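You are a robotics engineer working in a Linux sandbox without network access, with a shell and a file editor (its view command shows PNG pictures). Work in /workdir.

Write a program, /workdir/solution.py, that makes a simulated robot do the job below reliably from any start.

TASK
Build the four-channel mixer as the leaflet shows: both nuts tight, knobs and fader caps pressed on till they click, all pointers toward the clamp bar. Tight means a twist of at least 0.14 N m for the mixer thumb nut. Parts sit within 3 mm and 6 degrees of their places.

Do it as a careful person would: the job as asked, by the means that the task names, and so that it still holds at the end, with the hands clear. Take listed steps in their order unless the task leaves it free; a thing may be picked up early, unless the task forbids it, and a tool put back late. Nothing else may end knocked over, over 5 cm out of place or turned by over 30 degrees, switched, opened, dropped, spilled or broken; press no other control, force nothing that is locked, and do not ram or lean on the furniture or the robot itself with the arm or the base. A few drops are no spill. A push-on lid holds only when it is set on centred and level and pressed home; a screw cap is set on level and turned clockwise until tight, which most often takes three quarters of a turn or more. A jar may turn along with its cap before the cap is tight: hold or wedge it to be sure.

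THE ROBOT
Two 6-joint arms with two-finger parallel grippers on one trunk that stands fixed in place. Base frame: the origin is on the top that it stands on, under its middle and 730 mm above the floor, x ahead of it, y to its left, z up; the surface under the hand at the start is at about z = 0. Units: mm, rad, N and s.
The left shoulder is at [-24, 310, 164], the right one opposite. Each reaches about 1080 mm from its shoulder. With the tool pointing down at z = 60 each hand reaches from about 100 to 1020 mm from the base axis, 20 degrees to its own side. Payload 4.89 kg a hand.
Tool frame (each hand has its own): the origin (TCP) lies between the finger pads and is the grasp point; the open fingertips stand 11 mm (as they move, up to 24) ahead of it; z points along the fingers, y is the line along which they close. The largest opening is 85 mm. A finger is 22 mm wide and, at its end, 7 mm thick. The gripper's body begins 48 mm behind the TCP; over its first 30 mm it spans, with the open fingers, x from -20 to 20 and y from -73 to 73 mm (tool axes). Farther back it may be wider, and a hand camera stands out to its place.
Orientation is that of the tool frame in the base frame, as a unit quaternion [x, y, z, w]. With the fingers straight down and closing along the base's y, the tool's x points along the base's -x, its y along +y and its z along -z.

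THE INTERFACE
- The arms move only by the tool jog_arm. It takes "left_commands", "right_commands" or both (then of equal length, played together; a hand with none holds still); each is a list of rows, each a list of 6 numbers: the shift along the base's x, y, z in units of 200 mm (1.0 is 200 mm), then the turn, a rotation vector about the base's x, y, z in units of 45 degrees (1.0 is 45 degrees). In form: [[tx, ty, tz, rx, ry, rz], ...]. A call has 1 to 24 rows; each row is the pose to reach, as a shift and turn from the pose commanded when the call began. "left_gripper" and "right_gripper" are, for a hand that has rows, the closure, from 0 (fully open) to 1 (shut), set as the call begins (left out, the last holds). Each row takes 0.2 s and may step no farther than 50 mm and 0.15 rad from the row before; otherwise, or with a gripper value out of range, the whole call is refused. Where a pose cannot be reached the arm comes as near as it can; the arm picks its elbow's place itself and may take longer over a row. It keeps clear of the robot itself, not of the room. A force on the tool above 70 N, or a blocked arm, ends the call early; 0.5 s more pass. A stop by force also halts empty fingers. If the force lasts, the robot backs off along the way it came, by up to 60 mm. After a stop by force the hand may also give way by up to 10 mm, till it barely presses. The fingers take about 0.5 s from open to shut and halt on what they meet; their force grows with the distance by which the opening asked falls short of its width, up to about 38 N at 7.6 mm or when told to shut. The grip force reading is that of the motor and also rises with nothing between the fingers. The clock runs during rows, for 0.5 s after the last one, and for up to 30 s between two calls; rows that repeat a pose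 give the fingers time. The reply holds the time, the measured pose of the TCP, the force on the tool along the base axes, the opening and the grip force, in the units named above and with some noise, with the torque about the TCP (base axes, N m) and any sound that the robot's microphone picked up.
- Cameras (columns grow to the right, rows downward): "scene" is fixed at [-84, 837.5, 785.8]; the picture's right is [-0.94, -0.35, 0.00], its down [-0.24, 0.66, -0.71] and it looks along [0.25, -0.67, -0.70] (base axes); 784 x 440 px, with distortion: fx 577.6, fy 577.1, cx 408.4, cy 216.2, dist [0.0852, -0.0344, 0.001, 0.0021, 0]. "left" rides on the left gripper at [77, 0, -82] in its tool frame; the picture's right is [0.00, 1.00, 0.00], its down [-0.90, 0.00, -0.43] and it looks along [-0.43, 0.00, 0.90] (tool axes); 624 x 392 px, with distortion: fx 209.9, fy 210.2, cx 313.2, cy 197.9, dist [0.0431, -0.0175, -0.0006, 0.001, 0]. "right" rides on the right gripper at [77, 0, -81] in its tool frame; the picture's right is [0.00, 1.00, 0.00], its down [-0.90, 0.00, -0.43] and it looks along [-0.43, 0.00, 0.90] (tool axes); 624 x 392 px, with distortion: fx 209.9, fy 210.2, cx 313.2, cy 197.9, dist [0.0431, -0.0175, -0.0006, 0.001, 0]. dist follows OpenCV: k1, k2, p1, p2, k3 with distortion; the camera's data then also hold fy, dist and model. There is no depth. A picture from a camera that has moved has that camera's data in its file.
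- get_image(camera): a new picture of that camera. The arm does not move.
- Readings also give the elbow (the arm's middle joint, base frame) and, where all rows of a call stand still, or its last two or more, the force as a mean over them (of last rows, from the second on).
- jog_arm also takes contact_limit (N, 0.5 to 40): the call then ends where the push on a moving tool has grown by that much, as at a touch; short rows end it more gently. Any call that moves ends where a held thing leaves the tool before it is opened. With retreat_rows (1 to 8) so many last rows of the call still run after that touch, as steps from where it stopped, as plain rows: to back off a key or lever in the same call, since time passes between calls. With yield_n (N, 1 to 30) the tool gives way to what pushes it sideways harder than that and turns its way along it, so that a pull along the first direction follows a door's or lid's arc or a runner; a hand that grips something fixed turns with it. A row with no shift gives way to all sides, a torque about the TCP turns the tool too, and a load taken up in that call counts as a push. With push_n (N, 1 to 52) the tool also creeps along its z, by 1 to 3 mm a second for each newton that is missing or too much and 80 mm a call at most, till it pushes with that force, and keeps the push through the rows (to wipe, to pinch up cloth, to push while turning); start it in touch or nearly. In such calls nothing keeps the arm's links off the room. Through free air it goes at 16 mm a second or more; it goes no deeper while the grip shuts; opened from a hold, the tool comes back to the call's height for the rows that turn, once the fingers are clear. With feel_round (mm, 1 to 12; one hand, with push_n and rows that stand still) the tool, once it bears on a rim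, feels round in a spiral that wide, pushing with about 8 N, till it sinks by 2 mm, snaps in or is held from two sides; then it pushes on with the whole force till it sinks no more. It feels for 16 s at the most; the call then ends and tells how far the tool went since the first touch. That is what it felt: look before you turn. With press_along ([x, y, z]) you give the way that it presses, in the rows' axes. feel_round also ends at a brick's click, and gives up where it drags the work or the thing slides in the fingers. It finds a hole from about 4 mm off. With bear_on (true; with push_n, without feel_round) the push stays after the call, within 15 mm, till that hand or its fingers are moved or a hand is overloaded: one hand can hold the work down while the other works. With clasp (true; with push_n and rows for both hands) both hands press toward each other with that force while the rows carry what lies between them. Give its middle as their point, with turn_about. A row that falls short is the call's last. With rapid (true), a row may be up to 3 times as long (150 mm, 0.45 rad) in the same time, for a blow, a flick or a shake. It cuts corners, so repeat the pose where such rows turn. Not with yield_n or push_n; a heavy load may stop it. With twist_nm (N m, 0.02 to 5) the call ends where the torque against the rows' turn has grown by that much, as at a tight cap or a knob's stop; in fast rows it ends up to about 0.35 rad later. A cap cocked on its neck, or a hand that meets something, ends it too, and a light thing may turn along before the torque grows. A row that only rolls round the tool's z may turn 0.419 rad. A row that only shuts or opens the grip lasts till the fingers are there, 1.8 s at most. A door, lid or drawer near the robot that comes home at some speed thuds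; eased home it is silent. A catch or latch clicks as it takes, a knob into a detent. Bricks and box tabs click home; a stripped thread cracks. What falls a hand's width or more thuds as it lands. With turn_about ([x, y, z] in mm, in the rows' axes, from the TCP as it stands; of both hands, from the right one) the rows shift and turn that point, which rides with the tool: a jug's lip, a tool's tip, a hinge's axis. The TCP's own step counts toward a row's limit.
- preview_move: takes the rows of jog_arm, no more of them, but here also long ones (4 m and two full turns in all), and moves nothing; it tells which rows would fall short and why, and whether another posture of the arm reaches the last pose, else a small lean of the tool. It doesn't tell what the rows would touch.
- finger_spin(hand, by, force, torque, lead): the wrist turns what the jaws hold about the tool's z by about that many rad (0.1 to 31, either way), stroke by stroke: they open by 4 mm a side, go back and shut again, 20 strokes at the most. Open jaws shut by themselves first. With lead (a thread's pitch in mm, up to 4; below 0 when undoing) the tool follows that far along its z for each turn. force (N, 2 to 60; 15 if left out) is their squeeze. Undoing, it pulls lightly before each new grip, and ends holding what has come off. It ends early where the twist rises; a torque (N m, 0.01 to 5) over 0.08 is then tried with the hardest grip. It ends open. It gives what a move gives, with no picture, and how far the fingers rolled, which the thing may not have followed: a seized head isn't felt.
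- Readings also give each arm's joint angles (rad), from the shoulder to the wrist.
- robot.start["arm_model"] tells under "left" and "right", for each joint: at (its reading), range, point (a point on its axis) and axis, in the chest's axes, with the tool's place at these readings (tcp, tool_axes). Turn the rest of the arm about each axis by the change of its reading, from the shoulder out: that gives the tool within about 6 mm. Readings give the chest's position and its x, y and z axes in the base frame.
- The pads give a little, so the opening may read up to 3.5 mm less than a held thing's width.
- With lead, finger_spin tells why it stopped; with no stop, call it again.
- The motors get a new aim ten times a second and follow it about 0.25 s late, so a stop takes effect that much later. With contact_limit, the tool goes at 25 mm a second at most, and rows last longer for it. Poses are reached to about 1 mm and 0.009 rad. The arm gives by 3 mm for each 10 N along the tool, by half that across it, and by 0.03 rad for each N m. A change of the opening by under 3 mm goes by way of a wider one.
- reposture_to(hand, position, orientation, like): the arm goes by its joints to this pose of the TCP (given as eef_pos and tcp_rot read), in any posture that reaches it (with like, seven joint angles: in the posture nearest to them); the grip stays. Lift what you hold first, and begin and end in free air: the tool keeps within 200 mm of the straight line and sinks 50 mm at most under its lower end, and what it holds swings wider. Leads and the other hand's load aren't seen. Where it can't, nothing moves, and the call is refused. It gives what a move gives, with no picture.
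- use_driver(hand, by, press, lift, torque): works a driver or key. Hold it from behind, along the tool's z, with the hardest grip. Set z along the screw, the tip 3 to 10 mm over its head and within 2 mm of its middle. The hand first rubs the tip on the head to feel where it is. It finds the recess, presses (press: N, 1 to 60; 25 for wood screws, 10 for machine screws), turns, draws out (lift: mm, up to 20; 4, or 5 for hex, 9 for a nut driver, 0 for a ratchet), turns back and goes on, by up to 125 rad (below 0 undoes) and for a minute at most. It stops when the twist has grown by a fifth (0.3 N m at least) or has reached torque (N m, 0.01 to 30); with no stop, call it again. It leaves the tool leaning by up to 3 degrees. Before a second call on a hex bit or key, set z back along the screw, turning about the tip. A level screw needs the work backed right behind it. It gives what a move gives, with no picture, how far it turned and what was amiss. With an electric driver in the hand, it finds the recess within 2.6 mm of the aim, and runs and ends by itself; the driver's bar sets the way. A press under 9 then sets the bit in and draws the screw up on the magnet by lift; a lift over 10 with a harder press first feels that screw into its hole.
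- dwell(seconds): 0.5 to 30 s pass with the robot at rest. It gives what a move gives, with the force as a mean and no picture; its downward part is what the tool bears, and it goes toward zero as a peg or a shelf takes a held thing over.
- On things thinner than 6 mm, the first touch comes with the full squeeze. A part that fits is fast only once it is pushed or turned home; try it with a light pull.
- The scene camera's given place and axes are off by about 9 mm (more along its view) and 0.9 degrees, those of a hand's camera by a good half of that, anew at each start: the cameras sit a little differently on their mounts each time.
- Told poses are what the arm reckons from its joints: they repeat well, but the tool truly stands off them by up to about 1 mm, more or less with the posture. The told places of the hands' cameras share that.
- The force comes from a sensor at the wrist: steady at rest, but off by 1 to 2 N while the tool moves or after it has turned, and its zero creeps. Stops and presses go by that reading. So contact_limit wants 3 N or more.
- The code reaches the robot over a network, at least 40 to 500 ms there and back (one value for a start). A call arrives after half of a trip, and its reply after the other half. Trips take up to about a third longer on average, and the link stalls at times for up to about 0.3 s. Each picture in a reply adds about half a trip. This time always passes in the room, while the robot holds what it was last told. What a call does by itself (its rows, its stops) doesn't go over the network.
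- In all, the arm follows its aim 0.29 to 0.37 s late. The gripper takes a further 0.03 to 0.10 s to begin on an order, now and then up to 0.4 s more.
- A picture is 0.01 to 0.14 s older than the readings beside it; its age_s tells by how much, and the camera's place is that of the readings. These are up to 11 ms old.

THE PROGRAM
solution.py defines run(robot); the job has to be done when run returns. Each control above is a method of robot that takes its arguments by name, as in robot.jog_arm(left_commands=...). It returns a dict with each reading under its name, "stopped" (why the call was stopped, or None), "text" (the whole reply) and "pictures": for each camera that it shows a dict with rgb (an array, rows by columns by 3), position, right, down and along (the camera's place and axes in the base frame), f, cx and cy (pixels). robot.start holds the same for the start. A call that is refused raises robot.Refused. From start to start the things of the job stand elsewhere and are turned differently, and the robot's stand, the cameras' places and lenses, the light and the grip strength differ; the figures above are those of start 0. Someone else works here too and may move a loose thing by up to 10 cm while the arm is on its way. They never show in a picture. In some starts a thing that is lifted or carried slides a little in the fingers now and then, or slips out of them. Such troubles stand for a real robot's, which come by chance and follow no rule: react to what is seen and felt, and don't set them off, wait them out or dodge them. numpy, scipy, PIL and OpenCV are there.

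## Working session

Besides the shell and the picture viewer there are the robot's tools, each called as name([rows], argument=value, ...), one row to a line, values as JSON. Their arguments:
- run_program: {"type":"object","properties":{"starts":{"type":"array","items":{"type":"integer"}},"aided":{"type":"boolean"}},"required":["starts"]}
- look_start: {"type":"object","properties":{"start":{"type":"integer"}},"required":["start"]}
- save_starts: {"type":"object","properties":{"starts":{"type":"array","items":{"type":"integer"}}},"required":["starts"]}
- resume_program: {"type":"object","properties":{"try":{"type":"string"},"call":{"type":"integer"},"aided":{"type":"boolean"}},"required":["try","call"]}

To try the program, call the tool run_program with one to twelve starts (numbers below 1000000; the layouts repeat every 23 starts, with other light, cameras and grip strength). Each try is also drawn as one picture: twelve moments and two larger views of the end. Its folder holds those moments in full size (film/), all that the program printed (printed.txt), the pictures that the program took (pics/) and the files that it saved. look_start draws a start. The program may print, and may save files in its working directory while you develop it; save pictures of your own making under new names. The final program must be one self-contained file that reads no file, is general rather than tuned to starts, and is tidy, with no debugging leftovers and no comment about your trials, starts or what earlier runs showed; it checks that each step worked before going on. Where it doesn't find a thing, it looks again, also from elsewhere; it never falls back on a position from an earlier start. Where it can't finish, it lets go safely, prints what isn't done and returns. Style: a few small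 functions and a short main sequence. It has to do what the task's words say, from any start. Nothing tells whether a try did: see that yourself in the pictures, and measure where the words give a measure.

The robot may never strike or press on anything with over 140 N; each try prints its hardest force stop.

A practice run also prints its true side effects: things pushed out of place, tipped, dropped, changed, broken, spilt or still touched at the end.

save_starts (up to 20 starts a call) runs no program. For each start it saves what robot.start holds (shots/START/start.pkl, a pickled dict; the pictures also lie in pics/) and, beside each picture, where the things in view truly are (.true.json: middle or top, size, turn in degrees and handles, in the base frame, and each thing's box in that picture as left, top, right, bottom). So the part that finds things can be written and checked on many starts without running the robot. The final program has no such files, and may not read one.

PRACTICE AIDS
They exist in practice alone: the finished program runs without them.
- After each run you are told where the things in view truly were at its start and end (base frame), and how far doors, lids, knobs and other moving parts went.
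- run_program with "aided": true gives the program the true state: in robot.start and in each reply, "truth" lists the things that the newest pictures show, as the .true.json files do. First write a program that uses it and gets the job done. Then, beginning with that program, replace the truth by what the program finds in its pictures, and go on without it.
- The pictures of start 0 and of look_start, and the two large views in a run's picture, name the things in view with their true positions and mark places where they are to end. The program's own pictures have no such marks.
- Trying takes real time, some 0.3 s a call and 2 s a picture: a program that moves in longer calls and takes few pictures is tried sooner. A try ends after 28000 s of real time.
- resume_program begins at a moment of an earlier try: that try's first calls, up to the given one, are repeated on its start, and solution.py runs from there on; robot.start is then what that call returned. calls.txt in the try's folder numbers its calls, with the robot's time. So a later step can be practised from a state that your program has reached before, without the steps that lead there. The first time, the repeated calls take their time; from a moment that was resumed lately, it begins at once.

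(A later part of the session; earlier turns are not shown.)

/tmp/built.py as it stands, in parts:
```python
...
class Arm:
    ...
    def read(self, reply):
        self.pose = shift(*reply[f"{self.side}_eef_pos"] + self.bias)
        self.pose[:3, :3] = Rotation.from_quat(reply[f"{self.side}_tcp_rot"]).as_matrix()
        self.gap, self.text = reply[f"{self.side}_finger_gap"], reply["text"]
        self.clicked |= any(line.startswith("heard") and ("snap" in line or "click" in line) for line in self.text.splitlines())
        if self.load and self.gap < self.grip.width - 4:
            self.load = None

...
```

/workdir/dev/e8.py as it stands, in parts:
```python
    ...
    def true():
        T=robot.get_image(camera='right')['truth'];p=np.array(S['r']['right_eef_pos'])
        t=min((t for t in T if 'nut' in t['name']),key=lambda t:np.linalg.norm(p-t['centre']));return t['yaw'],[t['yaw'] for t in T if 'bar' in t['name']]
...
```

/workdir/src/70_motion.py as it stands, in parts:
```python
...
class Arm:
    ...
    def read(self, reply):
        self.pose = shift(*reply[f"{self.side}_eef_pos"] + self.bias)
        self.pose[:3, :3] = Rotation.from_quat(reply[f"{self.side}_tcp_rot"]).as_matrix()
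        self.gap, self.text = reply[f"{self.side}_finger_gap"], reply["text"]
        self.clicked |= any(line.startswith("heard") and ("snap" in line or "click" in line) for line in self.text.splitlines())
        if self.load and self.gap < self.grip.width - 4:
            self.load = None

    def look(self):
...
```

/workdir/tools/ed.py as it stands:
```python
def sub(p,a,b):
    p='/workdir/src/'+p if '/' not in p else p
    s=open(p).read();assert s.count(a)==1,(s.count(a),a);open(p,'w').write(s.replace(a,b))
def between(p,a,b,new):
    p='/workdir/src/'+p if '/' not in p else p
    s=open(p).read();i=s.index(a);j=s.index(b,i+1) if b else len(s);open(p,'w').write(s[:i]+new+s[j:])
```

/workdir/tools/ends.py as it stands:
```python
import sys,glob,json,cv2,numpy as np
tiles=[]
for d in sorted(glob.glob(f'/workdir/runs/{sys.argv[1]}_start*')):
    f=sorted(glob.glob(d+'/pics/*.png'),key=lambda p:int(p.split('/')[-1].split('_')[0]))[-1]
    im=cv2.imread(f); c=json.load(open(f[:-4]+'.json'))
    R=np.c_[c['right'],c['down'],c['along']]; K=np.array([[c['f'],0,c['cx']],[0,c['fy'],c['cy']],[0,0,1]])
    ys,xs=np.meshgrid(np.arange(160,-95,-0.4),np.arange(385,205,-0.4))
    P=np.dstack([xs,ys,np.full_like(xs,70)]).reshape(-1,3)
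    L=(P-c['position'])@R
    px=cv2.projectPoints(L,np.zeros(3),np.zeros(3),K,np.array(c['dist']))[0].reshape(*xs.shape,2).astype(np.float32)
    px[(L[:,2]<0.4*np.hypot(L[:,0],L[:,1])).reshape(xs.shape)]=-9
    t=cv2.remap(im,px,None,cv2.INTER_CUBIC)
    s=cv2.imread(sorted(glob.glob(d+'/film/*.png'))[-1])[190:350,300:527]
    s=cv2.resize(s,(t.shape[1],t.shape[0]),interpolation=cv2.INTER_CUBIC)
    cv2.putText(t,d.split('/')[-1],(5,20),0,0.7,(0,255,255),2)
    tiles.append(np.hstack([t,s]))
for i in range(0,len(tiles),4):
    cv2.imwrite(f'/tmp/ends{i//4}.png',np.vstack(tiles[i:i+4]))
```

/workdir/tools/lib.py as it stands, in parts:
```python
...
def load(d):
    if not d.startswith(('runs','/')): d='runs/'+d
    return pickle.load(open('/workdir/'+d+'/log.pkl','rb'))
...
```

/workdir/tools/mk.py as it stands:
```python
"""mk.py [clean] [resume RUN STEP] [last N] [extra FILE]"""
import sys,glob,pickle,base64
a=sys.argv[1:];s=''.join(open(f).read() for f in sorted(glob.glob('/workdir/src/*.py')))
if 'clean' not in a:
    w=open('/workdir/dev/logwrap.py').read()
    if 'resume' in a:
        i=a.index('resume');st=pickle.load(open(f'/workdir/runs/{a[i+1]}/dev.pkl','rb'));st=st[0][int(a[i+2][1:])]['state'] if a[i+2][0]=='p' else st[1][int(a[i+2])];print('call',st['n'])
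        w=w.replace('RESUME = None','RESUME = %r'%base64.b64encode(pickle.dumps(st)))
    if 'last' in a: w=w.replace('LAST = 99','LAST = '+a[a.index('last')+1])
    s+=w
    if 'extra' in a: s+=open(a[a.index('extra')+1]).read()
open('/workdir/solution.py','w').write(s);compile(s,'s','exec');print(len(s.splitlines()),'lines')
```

View /tmp/ends0.png

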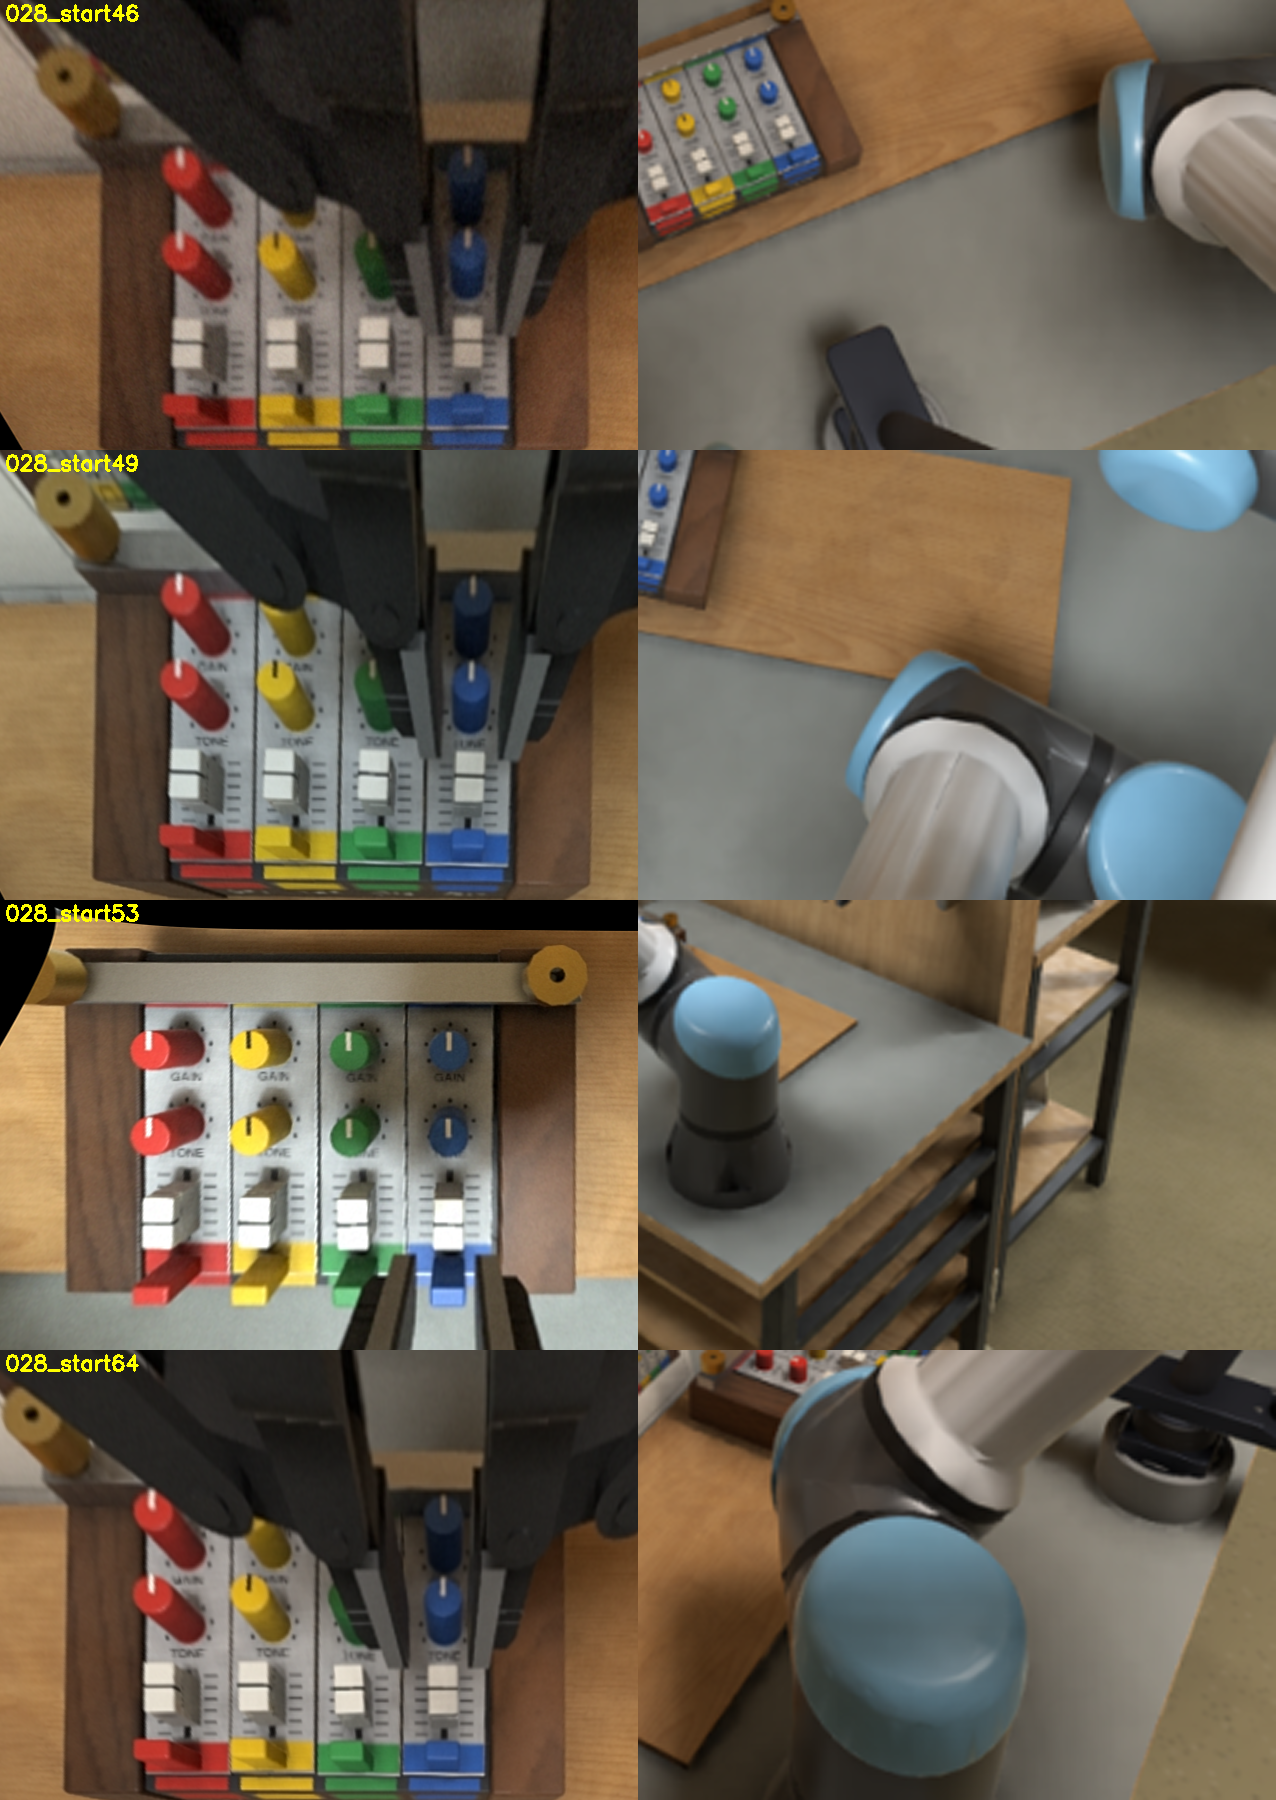

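```bash
cd /workdir && ls runs | tr '\n' ' '; echo; python - <<'EOF'
import json,glob,collections
c=collections.Counter()
for f in glob.glob('shots/*/pics/*.true.json')+glob.glob('start0/pics/*.true.json'):
    d=json.load(open(f))
    L=d if isinstance(d,list) else next(v for v in d.values() if isinstance(v,list))
    for t in L: c[t.get('name')]+=1
print(c)
EOF
cat dev/logwrap.py | head -70; sed -n 1,60p runs/025_start16/log.txt | cut -c1-200
```

```text
002_start1 004_start0 005_start0 006_start0 007_start0 008_start0 009_start0 010_start0 011_start0 012_start0 012_start21 012_start8 012_start9 013_start1 013_start10 013_start11 013_start12 013_start13 013_start2 013_start23 013_start3 013_start4 013_start5 013_start6 013_start7 014_start14 014_start15 014_start16 014_start17 014_start18 014_start19 014_start20 014_start22 015_start12 015_start20 015_start3 015_start7 016_start3 016_start7 017_start0 017_start16 017_start21 017_start7 018_start0 018_start16 018_start21 018_start7 019_start21 019_start6 019_start7 019_start8 020_start19 020_start3 020_start6 020_start9 021_start3 022_start3 023_start9 024_start1 024_start10 024_start11 024_start14 024_start17 024_start2 024_start4 024_start9 025_start12 025_start13 025_start15 025_start16 025_start18 025_start20 025_start22 025_start5 026_start18 027_start18 028_start46 028_start49 028_start53 028_start64 
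Counter({'mixer thumb nut': 237, 'green mixer knob': 237, 'blue mixer knob': 237, 'red mixer knob': 234, 'yellow mixer knob': 228, 'fader cap': 147, 'red channel strip': 120, 'yellow channel strip': 120, 'green channel strip': 120, 'blue channel strip': 120, 'clamp bar': 120})


# ================================================================ dev logging
import pickle, time, traceback, base64, sys
np.set_printoptions(precision=2, suppress=True, linewidth=200)
_F = open('log.txt', 'w'); _PICS = {}; _STATES = {}; _S = dict(n=0, clock=0, truth=[], cell=None)
_KINDS = {s.kind.name: s.kind for s in STEPS}
def _log(*a): print(*a, file=_F, flush=True)
def _pp(P): return '[%.1f %.1f %.1f y%.0f t%.0f]' % (*at(P), np.degrees(heading(P)), np.degrees(norm(tilt(P))))
def _tp(P): return '[%.1f %.1f %.1f y%.0f t%.0f]' % (*at(P), np.degrees(heading(P @ DOWN)), np.degrees(norm(tilt(P @ DOWN))))
def _err(kind, P):
    tr = [t for t in _S['truth'] if 'tilt' in t and t['name'].replace(' mixer', '').replace(' channel', '').replace('mixer ', '') == kind.name]
    if not tr: return ''
    c = at(P @ shift(z=-8 if 'strip' in kind.name else 0)); t = min(tr, key=lambda t: norm(c - t['centre'])); e = c - t['centre']
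    if norm(e) > 25: return 'E(far)'
    per = 360 / len(kind.twins); dy = 0 if t['tilt'] > 30 else (np.degrees(heading(P)) - t['yaw'] - 90 + per / 2) % per - per / 2
    return 'E(%.1f %.1f %.1f y%.1f T%.0f)' % (*e, dy, t['tilt'])
def _state(cell):
    sc = cell.scene
    return dict(n=_S['n'], case=sc.case, bench=sc.bench, built=len(sc.built), loose=[(p.kind.name, p.pose, p.score, p.studied, [getattr(v, 'n', 0) for v in p.views]) for p in sc.loose],
                arms=[{k: (v.name if k == 'load' and v else (v.pose, v.width, v.opening) if k == 'grip' and isinstance(v, Grip) else v) for k, v in vars(a).items() if k not in ('robot', 'scene', 'other')} for a in cell.arms])
class _Proxy:
    def __init__(s, robot): s.r, s.start, s.Refused = robot, robot.start, robot.Refused
    def __getattr__(s, name):
        def call(**a):
            who = '>'.join(f.name for f in traceback.extract_stack()[:-1] if f.name in _WHO)
            if _S['clock'] > _S.get('limit', 1650) and not _S.get('over'): _S['over'] = 1; raise Stuck('dev time limit')
            r = getattr(s.r, name)(**a); _S['n'] += 1
            if name == 'get_image':
                _S['truth'] = r.get('truth', []); _S['pic'] = r['pictures'][a['camera']]
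                _log(_S['n'], 'PIC', a['camera'], who); return r
            side = a.get('hand') or ('left' if 'left_commands' in a else 'right'); _S['clock'] = r['clock']
            P = shift(*r[side + '_eef_pos']); P[:3, :3] = Rotation.from_quat(r[side + '_tcp_rot']).as_matrix()
            extra = ' | '.join(l for l in r['text'].split('\n') if l and not l.startswith(('left_', 'right_', 'chest', 'clock', 'left joints', 'right joints')))
            opts = ' '.join('%s=%s' % (k, len(v) if k.endswith('commands') else round(85 * (1 - v), 1) if k.endswith('gripper') else v) for k, v in a.items() if k != 'rapid').replace(side + '_', '').replace('commands', 'n').replace('gripper', 'g')
            _log(_S['n'], '%.0fs' % r['clock'], side[0], who, opts, _tp(P), 'gap', r[side + '_finger_gap'], 'F', r[side + '_force'], 'Tz', r[side + '_torque'][2], extra[:330])
            return r
        return call
_WHO = {k for k, v in globals().items() if callable(v) and getattr(v, '__module__', None) == __name__ and not k.startswith('_')} - {'run', 'do_step', 'build_in'} | {'go'}
def _hook(owner, name, after, before=None):
    if (name not in owner) if isinstance(owner, dict) else not hasattr(owner, name): return
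    old = owner[name] if isinstance(owner, dict) else getattr(owner, name)
    def new(*a, **k):
        if before: before(*a)
        t = time.process_time(); r = old(*a, **k); t = time.process_time() - t
        try: msg = after(r, *a)
        except Exception: msg = 'LOGERR ' + traceback.format_exc()[-200:]
        if msg is not None: _log('   #', name, msg, '(%.0fs cpu)' % t if t > 3 else '')
        return r
    if isinstance(owner, dict): owner[name] = new
    else: setattr(owner, name, new)
def _look(v, arm):
    v.n = _S['n']; _PICS[v.n] = dict(side=arm.side, gap=arm.gap, pic={k: x for k, x in _S['pic'].items() if k != 'rgb'}, truth=_S['truth'], state=_state(_S['cell']))
def _part(p): return p and '%s %s s%.2f %s' % (p.kind.name, _pp(p.pose), p.score, _err(p.kind, p.pose))
def _case(sc):
    t = [t for t in _S['truth'] if 'case' in t['name']]
    return '%.1f %.1f %.2f' % (*at(sc.case)[:2], np.degrees(heading(sc.case))) + (' true %s %s' % (t[0].get('centre', t[0].get('top'))[:2], t[0].get('yaw')) if t else '')
def _begin(cell, step):
    _STATES[len(cell.scene.built)] = _state(cell); _log('=== STEP', len(cell.scene.built), step.kind.name, 'call', _S['n'], 't', _S['clock']); _dump()
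def _dump():
    try: pickle.dump((_PICS, _STATES), open('dev.pkl', 'wb'))
    except Exception as e: _log('DUMPERR', e)
_G = globals()
_hook(Arm, 'look', _look)
_hook(Arm, 'route', lambda r, arm, goal, gap: None if r else 'NONE %s -> %s' % (_tp(arm.aim), _tp(goal)))
_hook(Cell, '__init__', lambda r, cell, robot: _S.update(cell=cell))
_hook(Scene, 'admit', lambda r, sc, p: _part(p) if p in sc.loose else None)
_hook(Scene, 'review', lambda r, sc, v, p: '%s -> %s missing %s' % (_part(p), bool(r), [k.name for k in sc.missing().elements()]))
_hook(Scene, 'follow_case', lambda r, sc, *a: '%s %s' % (r, _case(sc)))
_hook(_G, 'survey', lambda r, cell: 'missing %s' % [k.name for k in cell.scene.missing().elements()])
1 2s l find_case>go g=0.0 n=3 [320.3 -40.9 260.2 y0 t0] gap 0.0 F [0.6, -0.2, 0.2] Tz -0.01 
2 3s r find_case>go g=0.0 n=2 [320.2 -776.2 259.7 y0 t0] gap 0.0 F [-0.2, 0.3, -0.2] Tz 0.01 
3 6s r find_case>go g=0.0 n=8 [329.8 -429.7 259.9 y-0 t0] gap 0.0 F [0.7, 0.2, 0.0] Tz -0.01 
4 7s l find_case>go g=0.0 n=2 [320.3 0.7 240.2 y0 t0] gap 0.0 F [0.4, -0.1, 0.6] Tz 0.01 
5 PIC left find_case
6 10s l survey>calibrate>go g=0.0 n=7 [289.7 -23.4 170.0 y110 t0] gap 0.0 F [0.5, -6.5, 4.2] Tz 0.06 
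7 PIC left survey>calibrate
8 13s l survey>calibrate>go g=0.0 n=8 [290.2 -23.2 169.8 y-10 t0] gap 0.0 F [0.1, 0.8, -0.4] Tz -0.02 
9 PIC left survey>calibrate
10 17s l survey>calibrate>go g=0.0 n=8 [290.0 -23.1 170.5 y-130 t0] gap 0.0 F [0.2, 7.6, -4.5] Tz -0.05 
11 PIC left survey>calibrate
12 20s l survey>calibrate>go g=0.0 n=8 [327.2 27.0 119.7 y0 t0] gap 0.0 F [0.0, -0.1, 0.2] Tz 0.0 
13 PIC left survey>calibrate
14 23s l survey>go g=0.0 n=5 [189.8 110.7 190.2 y0 t15] gap 0.0 F [-0.4, 0.2, -0.3] Tz 0.0 
15 PIC left survey
16 26s l survey>go g=0.0 n=5 [320.8 211.5 200.5 y0 t15] gap 0.0 F [-0.6, 0.3, -0.2] Tz 0.02 
17 PIC left survey
18 28s l survey>go g=0.0 n=5 [340.7 391.1 199.8 y-0 t10] gap 0.0 F [-0.3, 0.0, -0.1] Tz 0.0 
19 PIC left survey
20 30s l survey>go g=0.0 n=2 [330.5 381.6 250.3 y0 t0] gap 0.0 F [0.5, 0.0, -0.2] Tz -0.01 
21 33s r survey>calibrate>go g=0.0 n=9 [292.2 -18.6 169.7 y-110 t0] gap 0.0 F [2.1, 0.5, 2.4] Tz -0.06 
22 PIC right survey>calibrate
23 36s r survey>calibrate>go g=0.0 n=8 [292.8 -18.1 169.7 y10 t0] gap 0.0 F [0.4, 0.3, -0.4] Tz 0.0 
24 PIC right survey>calibrate
25 39s r survey>calibrate>go g=0.0 n=8 [292.9 -18.6 169.5 y130 t0] gap 0.0 F [-1.9, 0.6, -3.9] Tz 0.06 
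26 PIC right survey>calibrate
27 43s r survey>calibrate>go g=0.0 n=8 [329.4 -69.3 120.5 y-0 t0] gap 0.0 F [0.2, -0.4, -0.3] Tz 0.02 
28 PIC right survey>calibrate
29 45s r survey>go g=0.0 n=4 [430.0 -88.4 189.9 y-0 t0] gap 0.0 F [0.0, 1.0, 0.5] Tz 0.0 
30 PIC right survey
31 48s r survey>go g=0.0 n=6 [190.5 -129.7 189.9 y0 t15] gap 0.0 F [1.7, -0.2, -1.0] Tz 0.01 
32 PIC right survey
33 50s r survey>go g=0.0 n=5 [289.7 -287.9 190.2 y0 t15] gap 0.0 F [0.8, -0.1, -0.3] Tz 0.01 
34 PIC right survey
35 53s r survey>go g=0.0 n=4 [430.3 -358.1 189.7 y-0 t0] gap 0.0 F [-0.1, 0.2, -0.3] Tz 0.0 
36 PIC right survey
37 55s r survey>go g=0.0 n=5 [329.9 -508.0 189.8 y-0 t10] gap 0.0 F [1.1, 0.3, -1.2] Tz 0.02 
38 PIC right survey
39 57s r survey>go g=0.0 n=3 [330.1 -418.8 250.3 y-0 t0] gap 0.0 F [0.1, -0.2, -1.0] Tz 0.0 
   # admit blue knob [272.0 -476.5 8.5 y-29 t0] s0.66 E(-1.0 0.5 -0.5 y1.1 T0) 
   # admit blue knob [275.5 -344.9 17.5 y80 t0] s0.69 E(-0.5 0.1 -0.5 y0.8 T0) 
   # admit blue strip [292.4 212.4 43.0 y-2 t0] s0.66 E(-0.6 -0.6 0.0 y-0.1 T0) 
   # admit green knob [406.4 -176.7 8.5 y72 t0] s0.63 E(-0.6 0.3 -0.5 y-4.4 T0) 
   # admit green strip [312.8 431.0 18.6 y-180 t84] s0.58 E(-0.2 -0.9 -0.3 y0.0 T83) 
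   # admit green knob [131.2 -40.8 8.5 y-149 t0] s0.61 E(-0.8 0.2 -0.5 y1.7 T0) 
   # admit red knob [230.4 -407.0 17.5 y-97 t0] s0.67 E(-0.6 -0.0 -0.5 y-0.0 T0) 
   # admit red knob [164.5 -216.1 8.5 y-103 t0] s0.68 E(-0.5 0.9 -0.5 y-1.2 T0) 
   # admit red strip [292.5 280.2 43.0 y2 t0] s0.72 E(-0.5 -0.8 -0.0 y-0.2 T0) 
   # admit yellow knob [430.0 -13.1 8.5 y-147 t0] s0.63 E(-1.0 -0.1 -0.5 y-1.1 T0) 
   # admit yellow knob [447.1 -141.9 8.5 y124 t0] s0.63 E(0.1 0.1 -0.5 y2.5 T0) 
   # admit yellow strip [292.1 144.3 43.0 y-1 t0] s0.62 E(-0.9 -0.7 0.0 y0.0 T0) 
   # admit thumb nut [461.0 -224.9 7.0 y-166 t0] s0.73 E(0.0 0.1 -0.0 y-2.8 T0) 
   # admit thumb nut [114.4 -147.2 7.0 y2 t0] s0.58 E(-0.6 -0.2 0.0 y2.3 T0) 
   # admit clamp bar [446.5 -368.5 5.0 y-179 t0] s0.60 E(-0.5 0.5 -0.0 y0.0 T0) 
   # admit fader cap [344.5 -236.9 16.0 y-52 t0] s0.61 E(-0.5 0.1 -0.0 y-0.6 T0) 
   # admit fader cap [234.6 -320.9 16.0 y176 t0] s0.61 E(far) 
   # admit fader cap [162.3 -311.7 7.0 y-65 t0] s0.57 E(far) 
   # admit fader cap [61.8 -217.1 7.0 y-34 t0] s0.56 E(far) 
   # survey missing [] (29s cpu)
=== STEP 0 red strip call 39 t 57.0
```

```bash
cd /workdir && python - <<'EOF'
import glob,re,numpy as np
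for f in sorted(glob.glob('runs/*/log.txt')):
    t=open(f).read()
    c=np.array([[float(x) for x in m] for m in re.findall(r'follow_case True (\S+) (\S+) (\S+)',t)])
    if not len(c): continue
    gone=re.findall(r'# review (.*?) -> False',t)
    print(f.split('/')[1],'case range',np.ptp(c,0).round(1),'fails',t.count('follow_case False'),'left tool',t.count('left the tool'),'gone',[g[:70] for g in gone[:3]])
EOF
```

```text
015_start12 case range [3.2 2.1 0.7] fails 0 left tool 0 gone []
015_start20 case range [0.4 0.6 0.1] fails 0 left tool 0 gone []
015_start3 case range [0.4 1.4 0.3] fails 0 left tool 0 gone []
015_start7 case range [2.5 2.3 1.3] fails 0 left tool 0 gone []
017_start0 case range [1.5 3.  0.5] fails 0 left tool 0 gone []
017_start16 case range [0.  1.7 0.4] fails 0 left tool 0 gone []
017_start21 case range [0.  0.2 0. ] fails 0 left tool 0 gone []
017_start7 case range [0.  0.3 0.1] fails 0 left tool 0 gone []
018_start0 case range [2.  2.2 0.7] fails 0 left tool 1 gone ['fader cap [385.0 -55.9 18.8 y127 t90] s0.57 E(far)']
018_start16 case range [1.7 1.4 0.4] fails 0 left tool 1 gone []
018_start21 case range [3.8 3.8 2.1] fails 0 left tool 1 gone []
018_start7 case range [1.8 1.6 0.7] fails 0 left tool 0 gone ['thumb nut [385.6 70.2 13.6 y-105 t70] s0.36 E(far)', 'thumb nut [385.0 -43.1 17.6 y165 t65] s0.36 E(far)', 'thumb nut [515.5 -363.1 8.8 y88 t49] s0.46 E(far)']
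019_start21 case range [3.2 3.  1.2] fails 0 left tool 0 gone []
019_start6 case range [2.  2.1 0.7] fails 0 left tool 3 gone []
019_start7 case range [1.7 1.5 1.3] fails 0 left tool 1 gone []
019_start8 case range [1.6 1.5 0.5] fails 0 left tool 0 gone ['red strip [293.9 181.4 43.0 y2 t0] s0.68 E(far)']
020_start19 case range [1.8 2.1 1.2] fails 0 left tool 1 gone []
020_start3 case range [2.4 2.9 0.8] fails 0 left tool 0 gone ['yellow strip [462.0 -35.9 34.0 y-97 t0] s0.64 E(far)']
020_start6 case range [1.6 2.2 0.5] fails 0 left tool 2 gone ['green strip [151.8 35.5 18.6 y47 t84] s0.38 E(2.6 -2.9 -5.3 y0.0 T88)', 'green strip [150.8 35.4 18.6 y48 t84] s0.35 E(1.7 -2.9 -5.3 y0.0 T88)', 'red knob [160.3 -215.6 8.5 y134 t0] s0.74 E(far)']
020_start9 case range [1.4 2.4 1.6] fails 0 left tool 0 gone []
023_start9 case range [0.6 0.6 1.2] fails 0 left tool 1 gone ['green strip [297.7 59.3 77.6 y4 t25] s0.66 E(2.0 -3.7 24.4 y3.0 T0)']
024_start1 case range [1.4 1.7 1. ] fails 0 left tool 0 gone []
024_start10 case range [3.7 1.4 0.9] fails 0 left tool 0 gone ['yellow strip [292.0 195.0 43.0 y-1 t0] s0.59 E(far)', 'fader cap [148.0 -195.2 5.8 y-105 t90] s1.00 E(far)']
024_start11 case range [1.9 2.  0.4] fails 0 left tool 0 gone ['clamp bar [427.8 -162.5 5.0 y177 t0] s1.00 E(-1.2 14.5 -0.0 y2.2 T0)']
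024_start14 case range [3.2 2.6 1.3] fails 0 left tool 0 gone []
024_start17 case range [4.7 2.8 0.8] fails 0 left tool 0 gone ['fader cap [313.3 -388.4 9.8 y72 t90] s0.50 E(far)']
024_start2 case range [5.  2.2 1. ] fails 0 left tool 0 gone ['yellow strip [107.2 91.9 34.0 y107 t0] s0.74 E(far)']
024_start4 case range [2.1 2.9 1.1] fails 0 left tool 1 gone []
024_start9 case range [2.2 1.5 0.6] fails 0 left tool 0 gone []
025_start12 case range [1.7 2.2 2.2] fails 0 left tool 1 gone []
025_start13 case range [1.9 4.4 2.4] fails 0 left tool 1 gone []
025_start15 case range [2.2 2.8 0.6] fails 0 left tool 2 gone []
025_start16 case range [2.  1.8 0.5] fails 0 left tool 1 gone []
025_start18 case range [1.4 0.4 0.3] fails 0 left tool 1 gone []
025_start20 case range [2.2 1.8 0.5] fails 0 left tool 0 gone []
025_start22 case range [2.8 2.  0.7] fails 0 left tool 0 gone []
025_start5 case range [1.9 1.4 0.8] fails 0 left tool 0 gone ['thumb nut [339.7 -307.3 16.0 y153 t0] s0.66 E(far)']
027_start18 case range [0.1 0.6 0.2] fails 0 left tool 0 gone ['green strip [243.3 425.4 43.0 y29 t0] s0.55 E(far)']
```

```bash
cd /workdir && python - <<'EOF'
exec(open('tools/ed.py').read())
sub('70_motion.py',"""        if self.load and self.gap < self.grip.width - 4:
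""","""        if self.load and self.gap < self.grip.width - 4:
            print(f"The {self.load.name} has slipped out of the {self.side} hand.")
""")
EOF
python tools/mk.py clean && python -c "import solution" && grep -n "print(" solution.py && sed -i 's/^    s=cv2.imread(sorted.*$/    s=cv2.imread(sorted(glob.glob(d+"\/film\/*.png"))[-1])/; s/s=cv2.resize(s,(t.shape\[1\],t.shape\[0\])/s=cv2.resize(s,(802,t.shape[0])/' tools/ends.py
```

```text
1482 lines
796:            print(f"The {self.load.name} has slipped out of the {self.side} hand.")
1468:    print(f"Not done: {', '.join(undone)}." if undone else "The mixer is built.")
1479:        print(f"Stopped: {trouble}.")
```

run_program(starts=[1018,2030,3021,4021], aided=false)

```text
start 1018: the program ran to its end; ended at 441 s after 192 calls; force stops 0; side effects: none; picture: runs/029_start1018/film.png
truly, at the start (base frame, mm): red channel strip middle [255.0, 324.0, 35.0], turned 141.0 degrees; yellow channel strip middle [293.0, 95.0, 35.0], turned -91.0 degrees; green channel strip middle [359.0, 363.0, 32.0], turned 5.0 degrees; blue channel strip middle [293.0, 163.0, 35.0], turned -92.0 degrees; clamp bar middle [233.0, -393.0, 14.0], turned 94.0 degrees; mixer thumb nut middle [182.0, -418.0, 10.0], turned -98.0 degrees; mixer thumb nut middle [290.0, -520.0, 7.0], turned -170.0 degrees; red mixer knob middle [160.0, -216.0, 9.0], turned 43.0 degrees; red mixer knob middle [461.0, -167.0, 9.0], turned 69.0 degrees; yellow mixer knob middle [480.0, -479.0, 9.0], turned 163.0 degrees; yellow mixer knob middle [425.0, -213.0, 9.0], turned 150.0 degrees; green mixer knob middle [84.0, -211.0, 9.0], turned 39.0 degrees; green mixer knob middle [406.0, -400.0, 9.0], turned -14.0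 degrees; blue mixer knob middle [457.0, -399.0, 9.0], turned 23.0 degrees; blue mixer knob middle [346.0, -501.0, 9.0], turned 15.0 degrees; fader cap middle [440.0, -327.0, 7.0], turned -157.0 degrees
truly, at the end (base frame, mm): red channel strip middle [293.0, -10.0, 46.0], turned -90.0 degrees; yellow channel strip middle [293.0, -48.0, 46.0], turned -90.0 degrees; green channel strip middle [292.0, -86.0, 46.0], turned -90.0 degrees; blue channel strip middle [291.0, -124.0, 46.0], turned -90.0 degrees; clamp bar middle [352.0, -69.0, 59.0], turned -90.0 degrees; mixer thumb nut middle [182.0, -418.0, 10.0], turned -98.0 degrees; mixer thumb nut middle [351.0, -164.0, 71.0], turned 152.0 degrees; red mixer knob middle [160.0, -216.0, 9.0], turned 43.0 degrees; red mixer knob middle [461.0, -167.0, 9.0], turned 69.0 degrees; yellow mixer knob middle [480.0, -479.0, 9.0], turned 163.0 degrees; yellow mixer knob middle [425.0, -213.0, 9.0], turned 150.0 degrees; green mixer knob middle [406.0, -400.0, 9.0], turned -14.0 degrees; blue mixer knob middle [457.0, -399.0, 9.0], turned 23.0 degrees; blue mixer knob middle [346.0, -501.0, 9.0], turned 15.0 degrees; fader cap middle [440.0, -327.0, 7.0], turned -157.0 degrees; fader cap middle [430.0, -253.0, 7.0], turned 100.0 degrees
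Stopped: no hand can get at the thumb nut.
Not done: thumb nut, red knob, red knob, yellow knob, yellow knob, green knob, green knob, blue knob, blue knob, fader cap, fader cap, fader cap, fader cap.

start 2030: the program ran to its end; ended at 390 s after 200 calls; force stops 0; side effects: none; picture: runs/029_start2030/film.png
truly, at the start (base frame, mm): red channel strip middle [255.0, 324.0, 35.0], turned 141.0 degrees; yellow channel strip middle [293.0, 95.0, 35.0], turned -91.0 degrees; green channel strip middle [359.0, 363.0, 32.0], turned 5.0 degrees; blue channel strip middle [293.0, 163.0, 35.0], turned -92.0 degrees; clamp bar middle [233.0, -393.0, 14.0], turned 94.0 degrees; mixer thumb nut middle [182.0, -418.0, 10.0], turned -98.0 degrees; mixer thumb nut middle [290.0, -520.0, 7.0], turned -170.0 degrees; red mixer knob middle [160.0, -216.0, 9.0], turned 43.0 degrees; red mixer knob middle [461.0, -167.0, 9.0], turned 69.0 degrees; yellow mixer knob middle [480.0, -479.0, 9.0], turned 163.0 degrees; yellow mixer knob middle [425.0, -213.0, 9.0], turned 150.0 degrees; green mixer knob middle [84.0, -211.0, 9.0], turned 39.0 degrees; green mixer knob middle [406.0, -400.0, 9.0], turned -14.0 degrees; blue mixer knob middle [457.0, -399.0, 9.0], turned 23.0 degrees; blue mixer knob middle [346.0, -501.0, 9.0], turned 15.0 degrees; fader cap middle [440.0, -327.0, 7.0], turned -157.0 degrees
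truly, at the end (base frame, mm): red channel strip middle [293.0, -11.0, 46.0], turned -90.0 degrees; yellow channel strip middle [293.0, -49.0, 46.0], turned -90.0 degrees; green channel strip middle [157.0, 46.0, 20.0], turned 168.0 degrees; blue channel strip middle [293.0, 163.0, 35.0], turned -92.0 degrees; clamp bar middle [233.0, -393.0, 14.0], turned 94.0 degrees; mixer thumb nut middle [182.0, -418.0, 10.0], turned -98.0 degrees; mixer thumb nut middle [290.0, -520.0, 7.0], turned -170.0 degrees; red mixer knob middle [160.0, -216.0, 9.0], turned 43.0 degrees; red mixer knob middle [461.0, -167.0, 9.0], turned 69.0 degrees; yellow mixer knob middle [480.0, -479.0, 9.0], turned 163.0 degrees; yellow mixer knob middle [425.0, -213.0, 9.0], turned 150.0 degrees; green mixer knob middle [84.0, -211.0, 9.0], turned 39.0 degrees; green mixer knob middle [406.0, -400.0, 9.0], turned -14.0 degrees; blue mixer knob middle [457.0, -399.0, 9.0], turned 23.0 degrees; blue mixer knob middle [346.0, -501.0, 9.0], turned 15.0 degrees; fader cap middle [440.0, -327.0, 7.0], turned -157.0 degrees
The green strip has slipped out of the left hand.
Stopped: no loose green strip is in sight.
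Not done: green strip, blue strip, clamp bar, thumb nut, thumb nut, red knob, red knob, yellow knob, yellow knob, green knob, green knob, blue knob, blue knob, fader cap, fader cap, fader cap, fader cap.

start 3021: the program ran to its end; ended at 940 s after 484 calls; force stops 0; side effects: none; picture: runs/029_start3021/film.png
truly, at the start (base frame, mm): red channel strip middle [293.0, 181.0, 35.0], turned -88.0 degrees; yellow channel strip middle [293.0, 45.0, 35.0], turned -91.0 degrees; green channel strip middle [290.0, 326.0, 31.0], turned 152.0 degrees; blue channel strip middle [293.0, 113.0, 35.0], turned -92.0 degrees; clamp bar middle [217.0, -380.0, 14.0], turned -90.0 degrees; mixer thumb nut middle [407.0, -439.0, 11.0], turned -89.0 degrees; mixer thumb nut middle [458.0, -204.0, 7.0], turned 140.0 degrees; red mixer knob middle [293.0, -488.0, 18.0], turned 28.0 degrees; red mixer knob middle [440.0, -246.0, 9.0], turned 41.0 degrees; yellow mixer knob middle [144.0, -173.0, 9.0], turned -21.0 degrees; yellow mixer knob middle [111.0, -290.0, 9.0], turned -135.0 degrees; green mixer knob middle [430.0, -304.0, 9.0], turned -48.0 degrees; green mixer knob middle [463.0, -98.0, 9.0], turned 114.0 degrees; blue mixer knob middle [438.0, -439.0, 9.0], turned -70.0 degrees; blue mixer knob middle [484.0, -356.0, 9.0], turned -167.0 degrees; fader cap middle [296.0, -559.0, 7.0], turned -135.0 degrees
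truly, at the end (base frame, mm): red channel strip middle [293.0, -60.0, 46.0], turned -91.0 degrees; yellow channel strip middle [292.0, -98.0, 46.0], turned -91.0 degrees; green channel strip middle [292.0, -136.0, 46.0], turned -91.0 degrees; blue channel strip middle [292.0, -174.0, 46.0], turned -91.0 degrees; clamp bar middle [352.0, -117.0, 59.0], turned -91.0 degrees; mixer thumb nut middle [354.0, -21.0, 71.0], turned -32.0 degrees; mixer thumb nut middle [351.0, -213.0, 71.0], turned 111.0 degrees; red mixer knob middle [292.0, -60.0, 63.0], turned -89.0 degrees; red mixer knob middle [325.0, -60.0, 63.0], turned -92.0 degrees; yellow mixer knob middle [324.0, -98.0, 63.0], turned -90.0 degrees; yellow mixer knob middle [291.0, -98.0, 63.0], turned -90.0 degrees; green mixer knob middle [291.0, -136.0, 63.0], turned -89.0 degrees; green mixer knob middle [324.0, -136.0, 63.0], turned -92.0 degrees; blue mixer knob middle [324.0, -174.0, 63.0], turned -90.0 degrees; blue mixer knob middle [291.0, -174.0, 63.0], turned -91.0 degrees; fader cap middle [256.0, -97.0, 62.0], turned -88.0 degrees
The thumb nut has slipped out of the right hand.
The mixer is built.

start 4021: the program ran to its end; ended at 1083 s after 476 calls; force stops 1, the hardest at 70 N; side effects: none; picture: runs/029_start4021/film.png
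truly, at the start (base frame, mm): red channel strip middle [119.0, 190.0, 26.0], turned 166.0 degrees; yellow channel strip middle [293.0, 195.0, 35.0], turned -91.0 degrees; green channel strip middle [259.0, 468.0, 31.0], turned 179.0 degrees; blue channel strip middle [284.0, 292.0, 35.0], turned 106.0 degrees; clamp bar middle [183.0, -266.0, 13.0], turned -1.0 degrees; mixer thumb nut middle [431.0, -433.0, 7.0], turned 66.0 degrees; mixer thumb nut middle [420.0, -241.0, 7.0], turned -120.0 degrees; red mixer knob middle [486.0, -17.0, 9.0], turned 122.0 degrees; red mixer knob middle [225.0, -347.0, 18.0], turned 113.0 degrees; yellow mixer knob middle [456.0, -146.0, 9.0], turned 121.0 degrees; yellow mixer knob middle [439.0, -305.0, 9.0], turned 46.0 degrees; green mixer knob middle [450.0, -343.0, 9.0], turned -140.0 degrees; green mixer knob middle [374.0, -415.0, 9.0], turned -120.0 degrees; blue mixer knob middle [37.0, -111.0, 9.0], turned 89.0 degrees; blue mixer knob middle [150.0, -77.0, 9.0], turned -105.0 degrees; fader cap middle [314.0, -338.0, 16.0], turned -24.0 degrees
truly, at the end (base frame, mm): red channel strip middle [295.0, 95.0, 46.0], turned -91.0 degrees; yellow channel strip middle [295.0, 57.0, 46.0], turned -90.0 degrees; green channel strip middle [294.0, 19.0, 46.0], turned -91.0 degrees; blue channel strip middle [294.0, -19.0, 46.0], turned -91.0 degrees; clamp bar middle [354.0, 37.0, 59.0], turned -91.0 degrees; mixer thumb nut middle [355.0, 133.0, 71.0], turned 40.0 degrees; mixer thumb nut middle [353.0, -59.0, 71.0], turned -153.0 degrees; red mixer knob middle [327.0, 95.0, 63.0], turned -91.0 degrees; red mixer knob middle [294.0, 95.0, 63.0], turned -91.0 degrees; yellow mixer knob middle [294.0, 57.0, 63.0], turned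 -90.0 degrees; yellow mixer knob middle [327.0, 57.0, 63.0], turned -91.0 degrees; green mixer knob middle [293.0, 19.0, 63.0], turned -91.0 degrees; green mixer knob middle [326.0, 19.0, 63.0], turned -89.0 degrees; blue mixer knob middle [293.0, -19.0, 63.0], turned -90.0 degrees; blue mixer knob middle [326.0, -19.0, 63.0], turned -92.0 degrees; fader cap middle [259.0, 96.0, 62.0], turned -91.0 degrees
The mixer is built.
```

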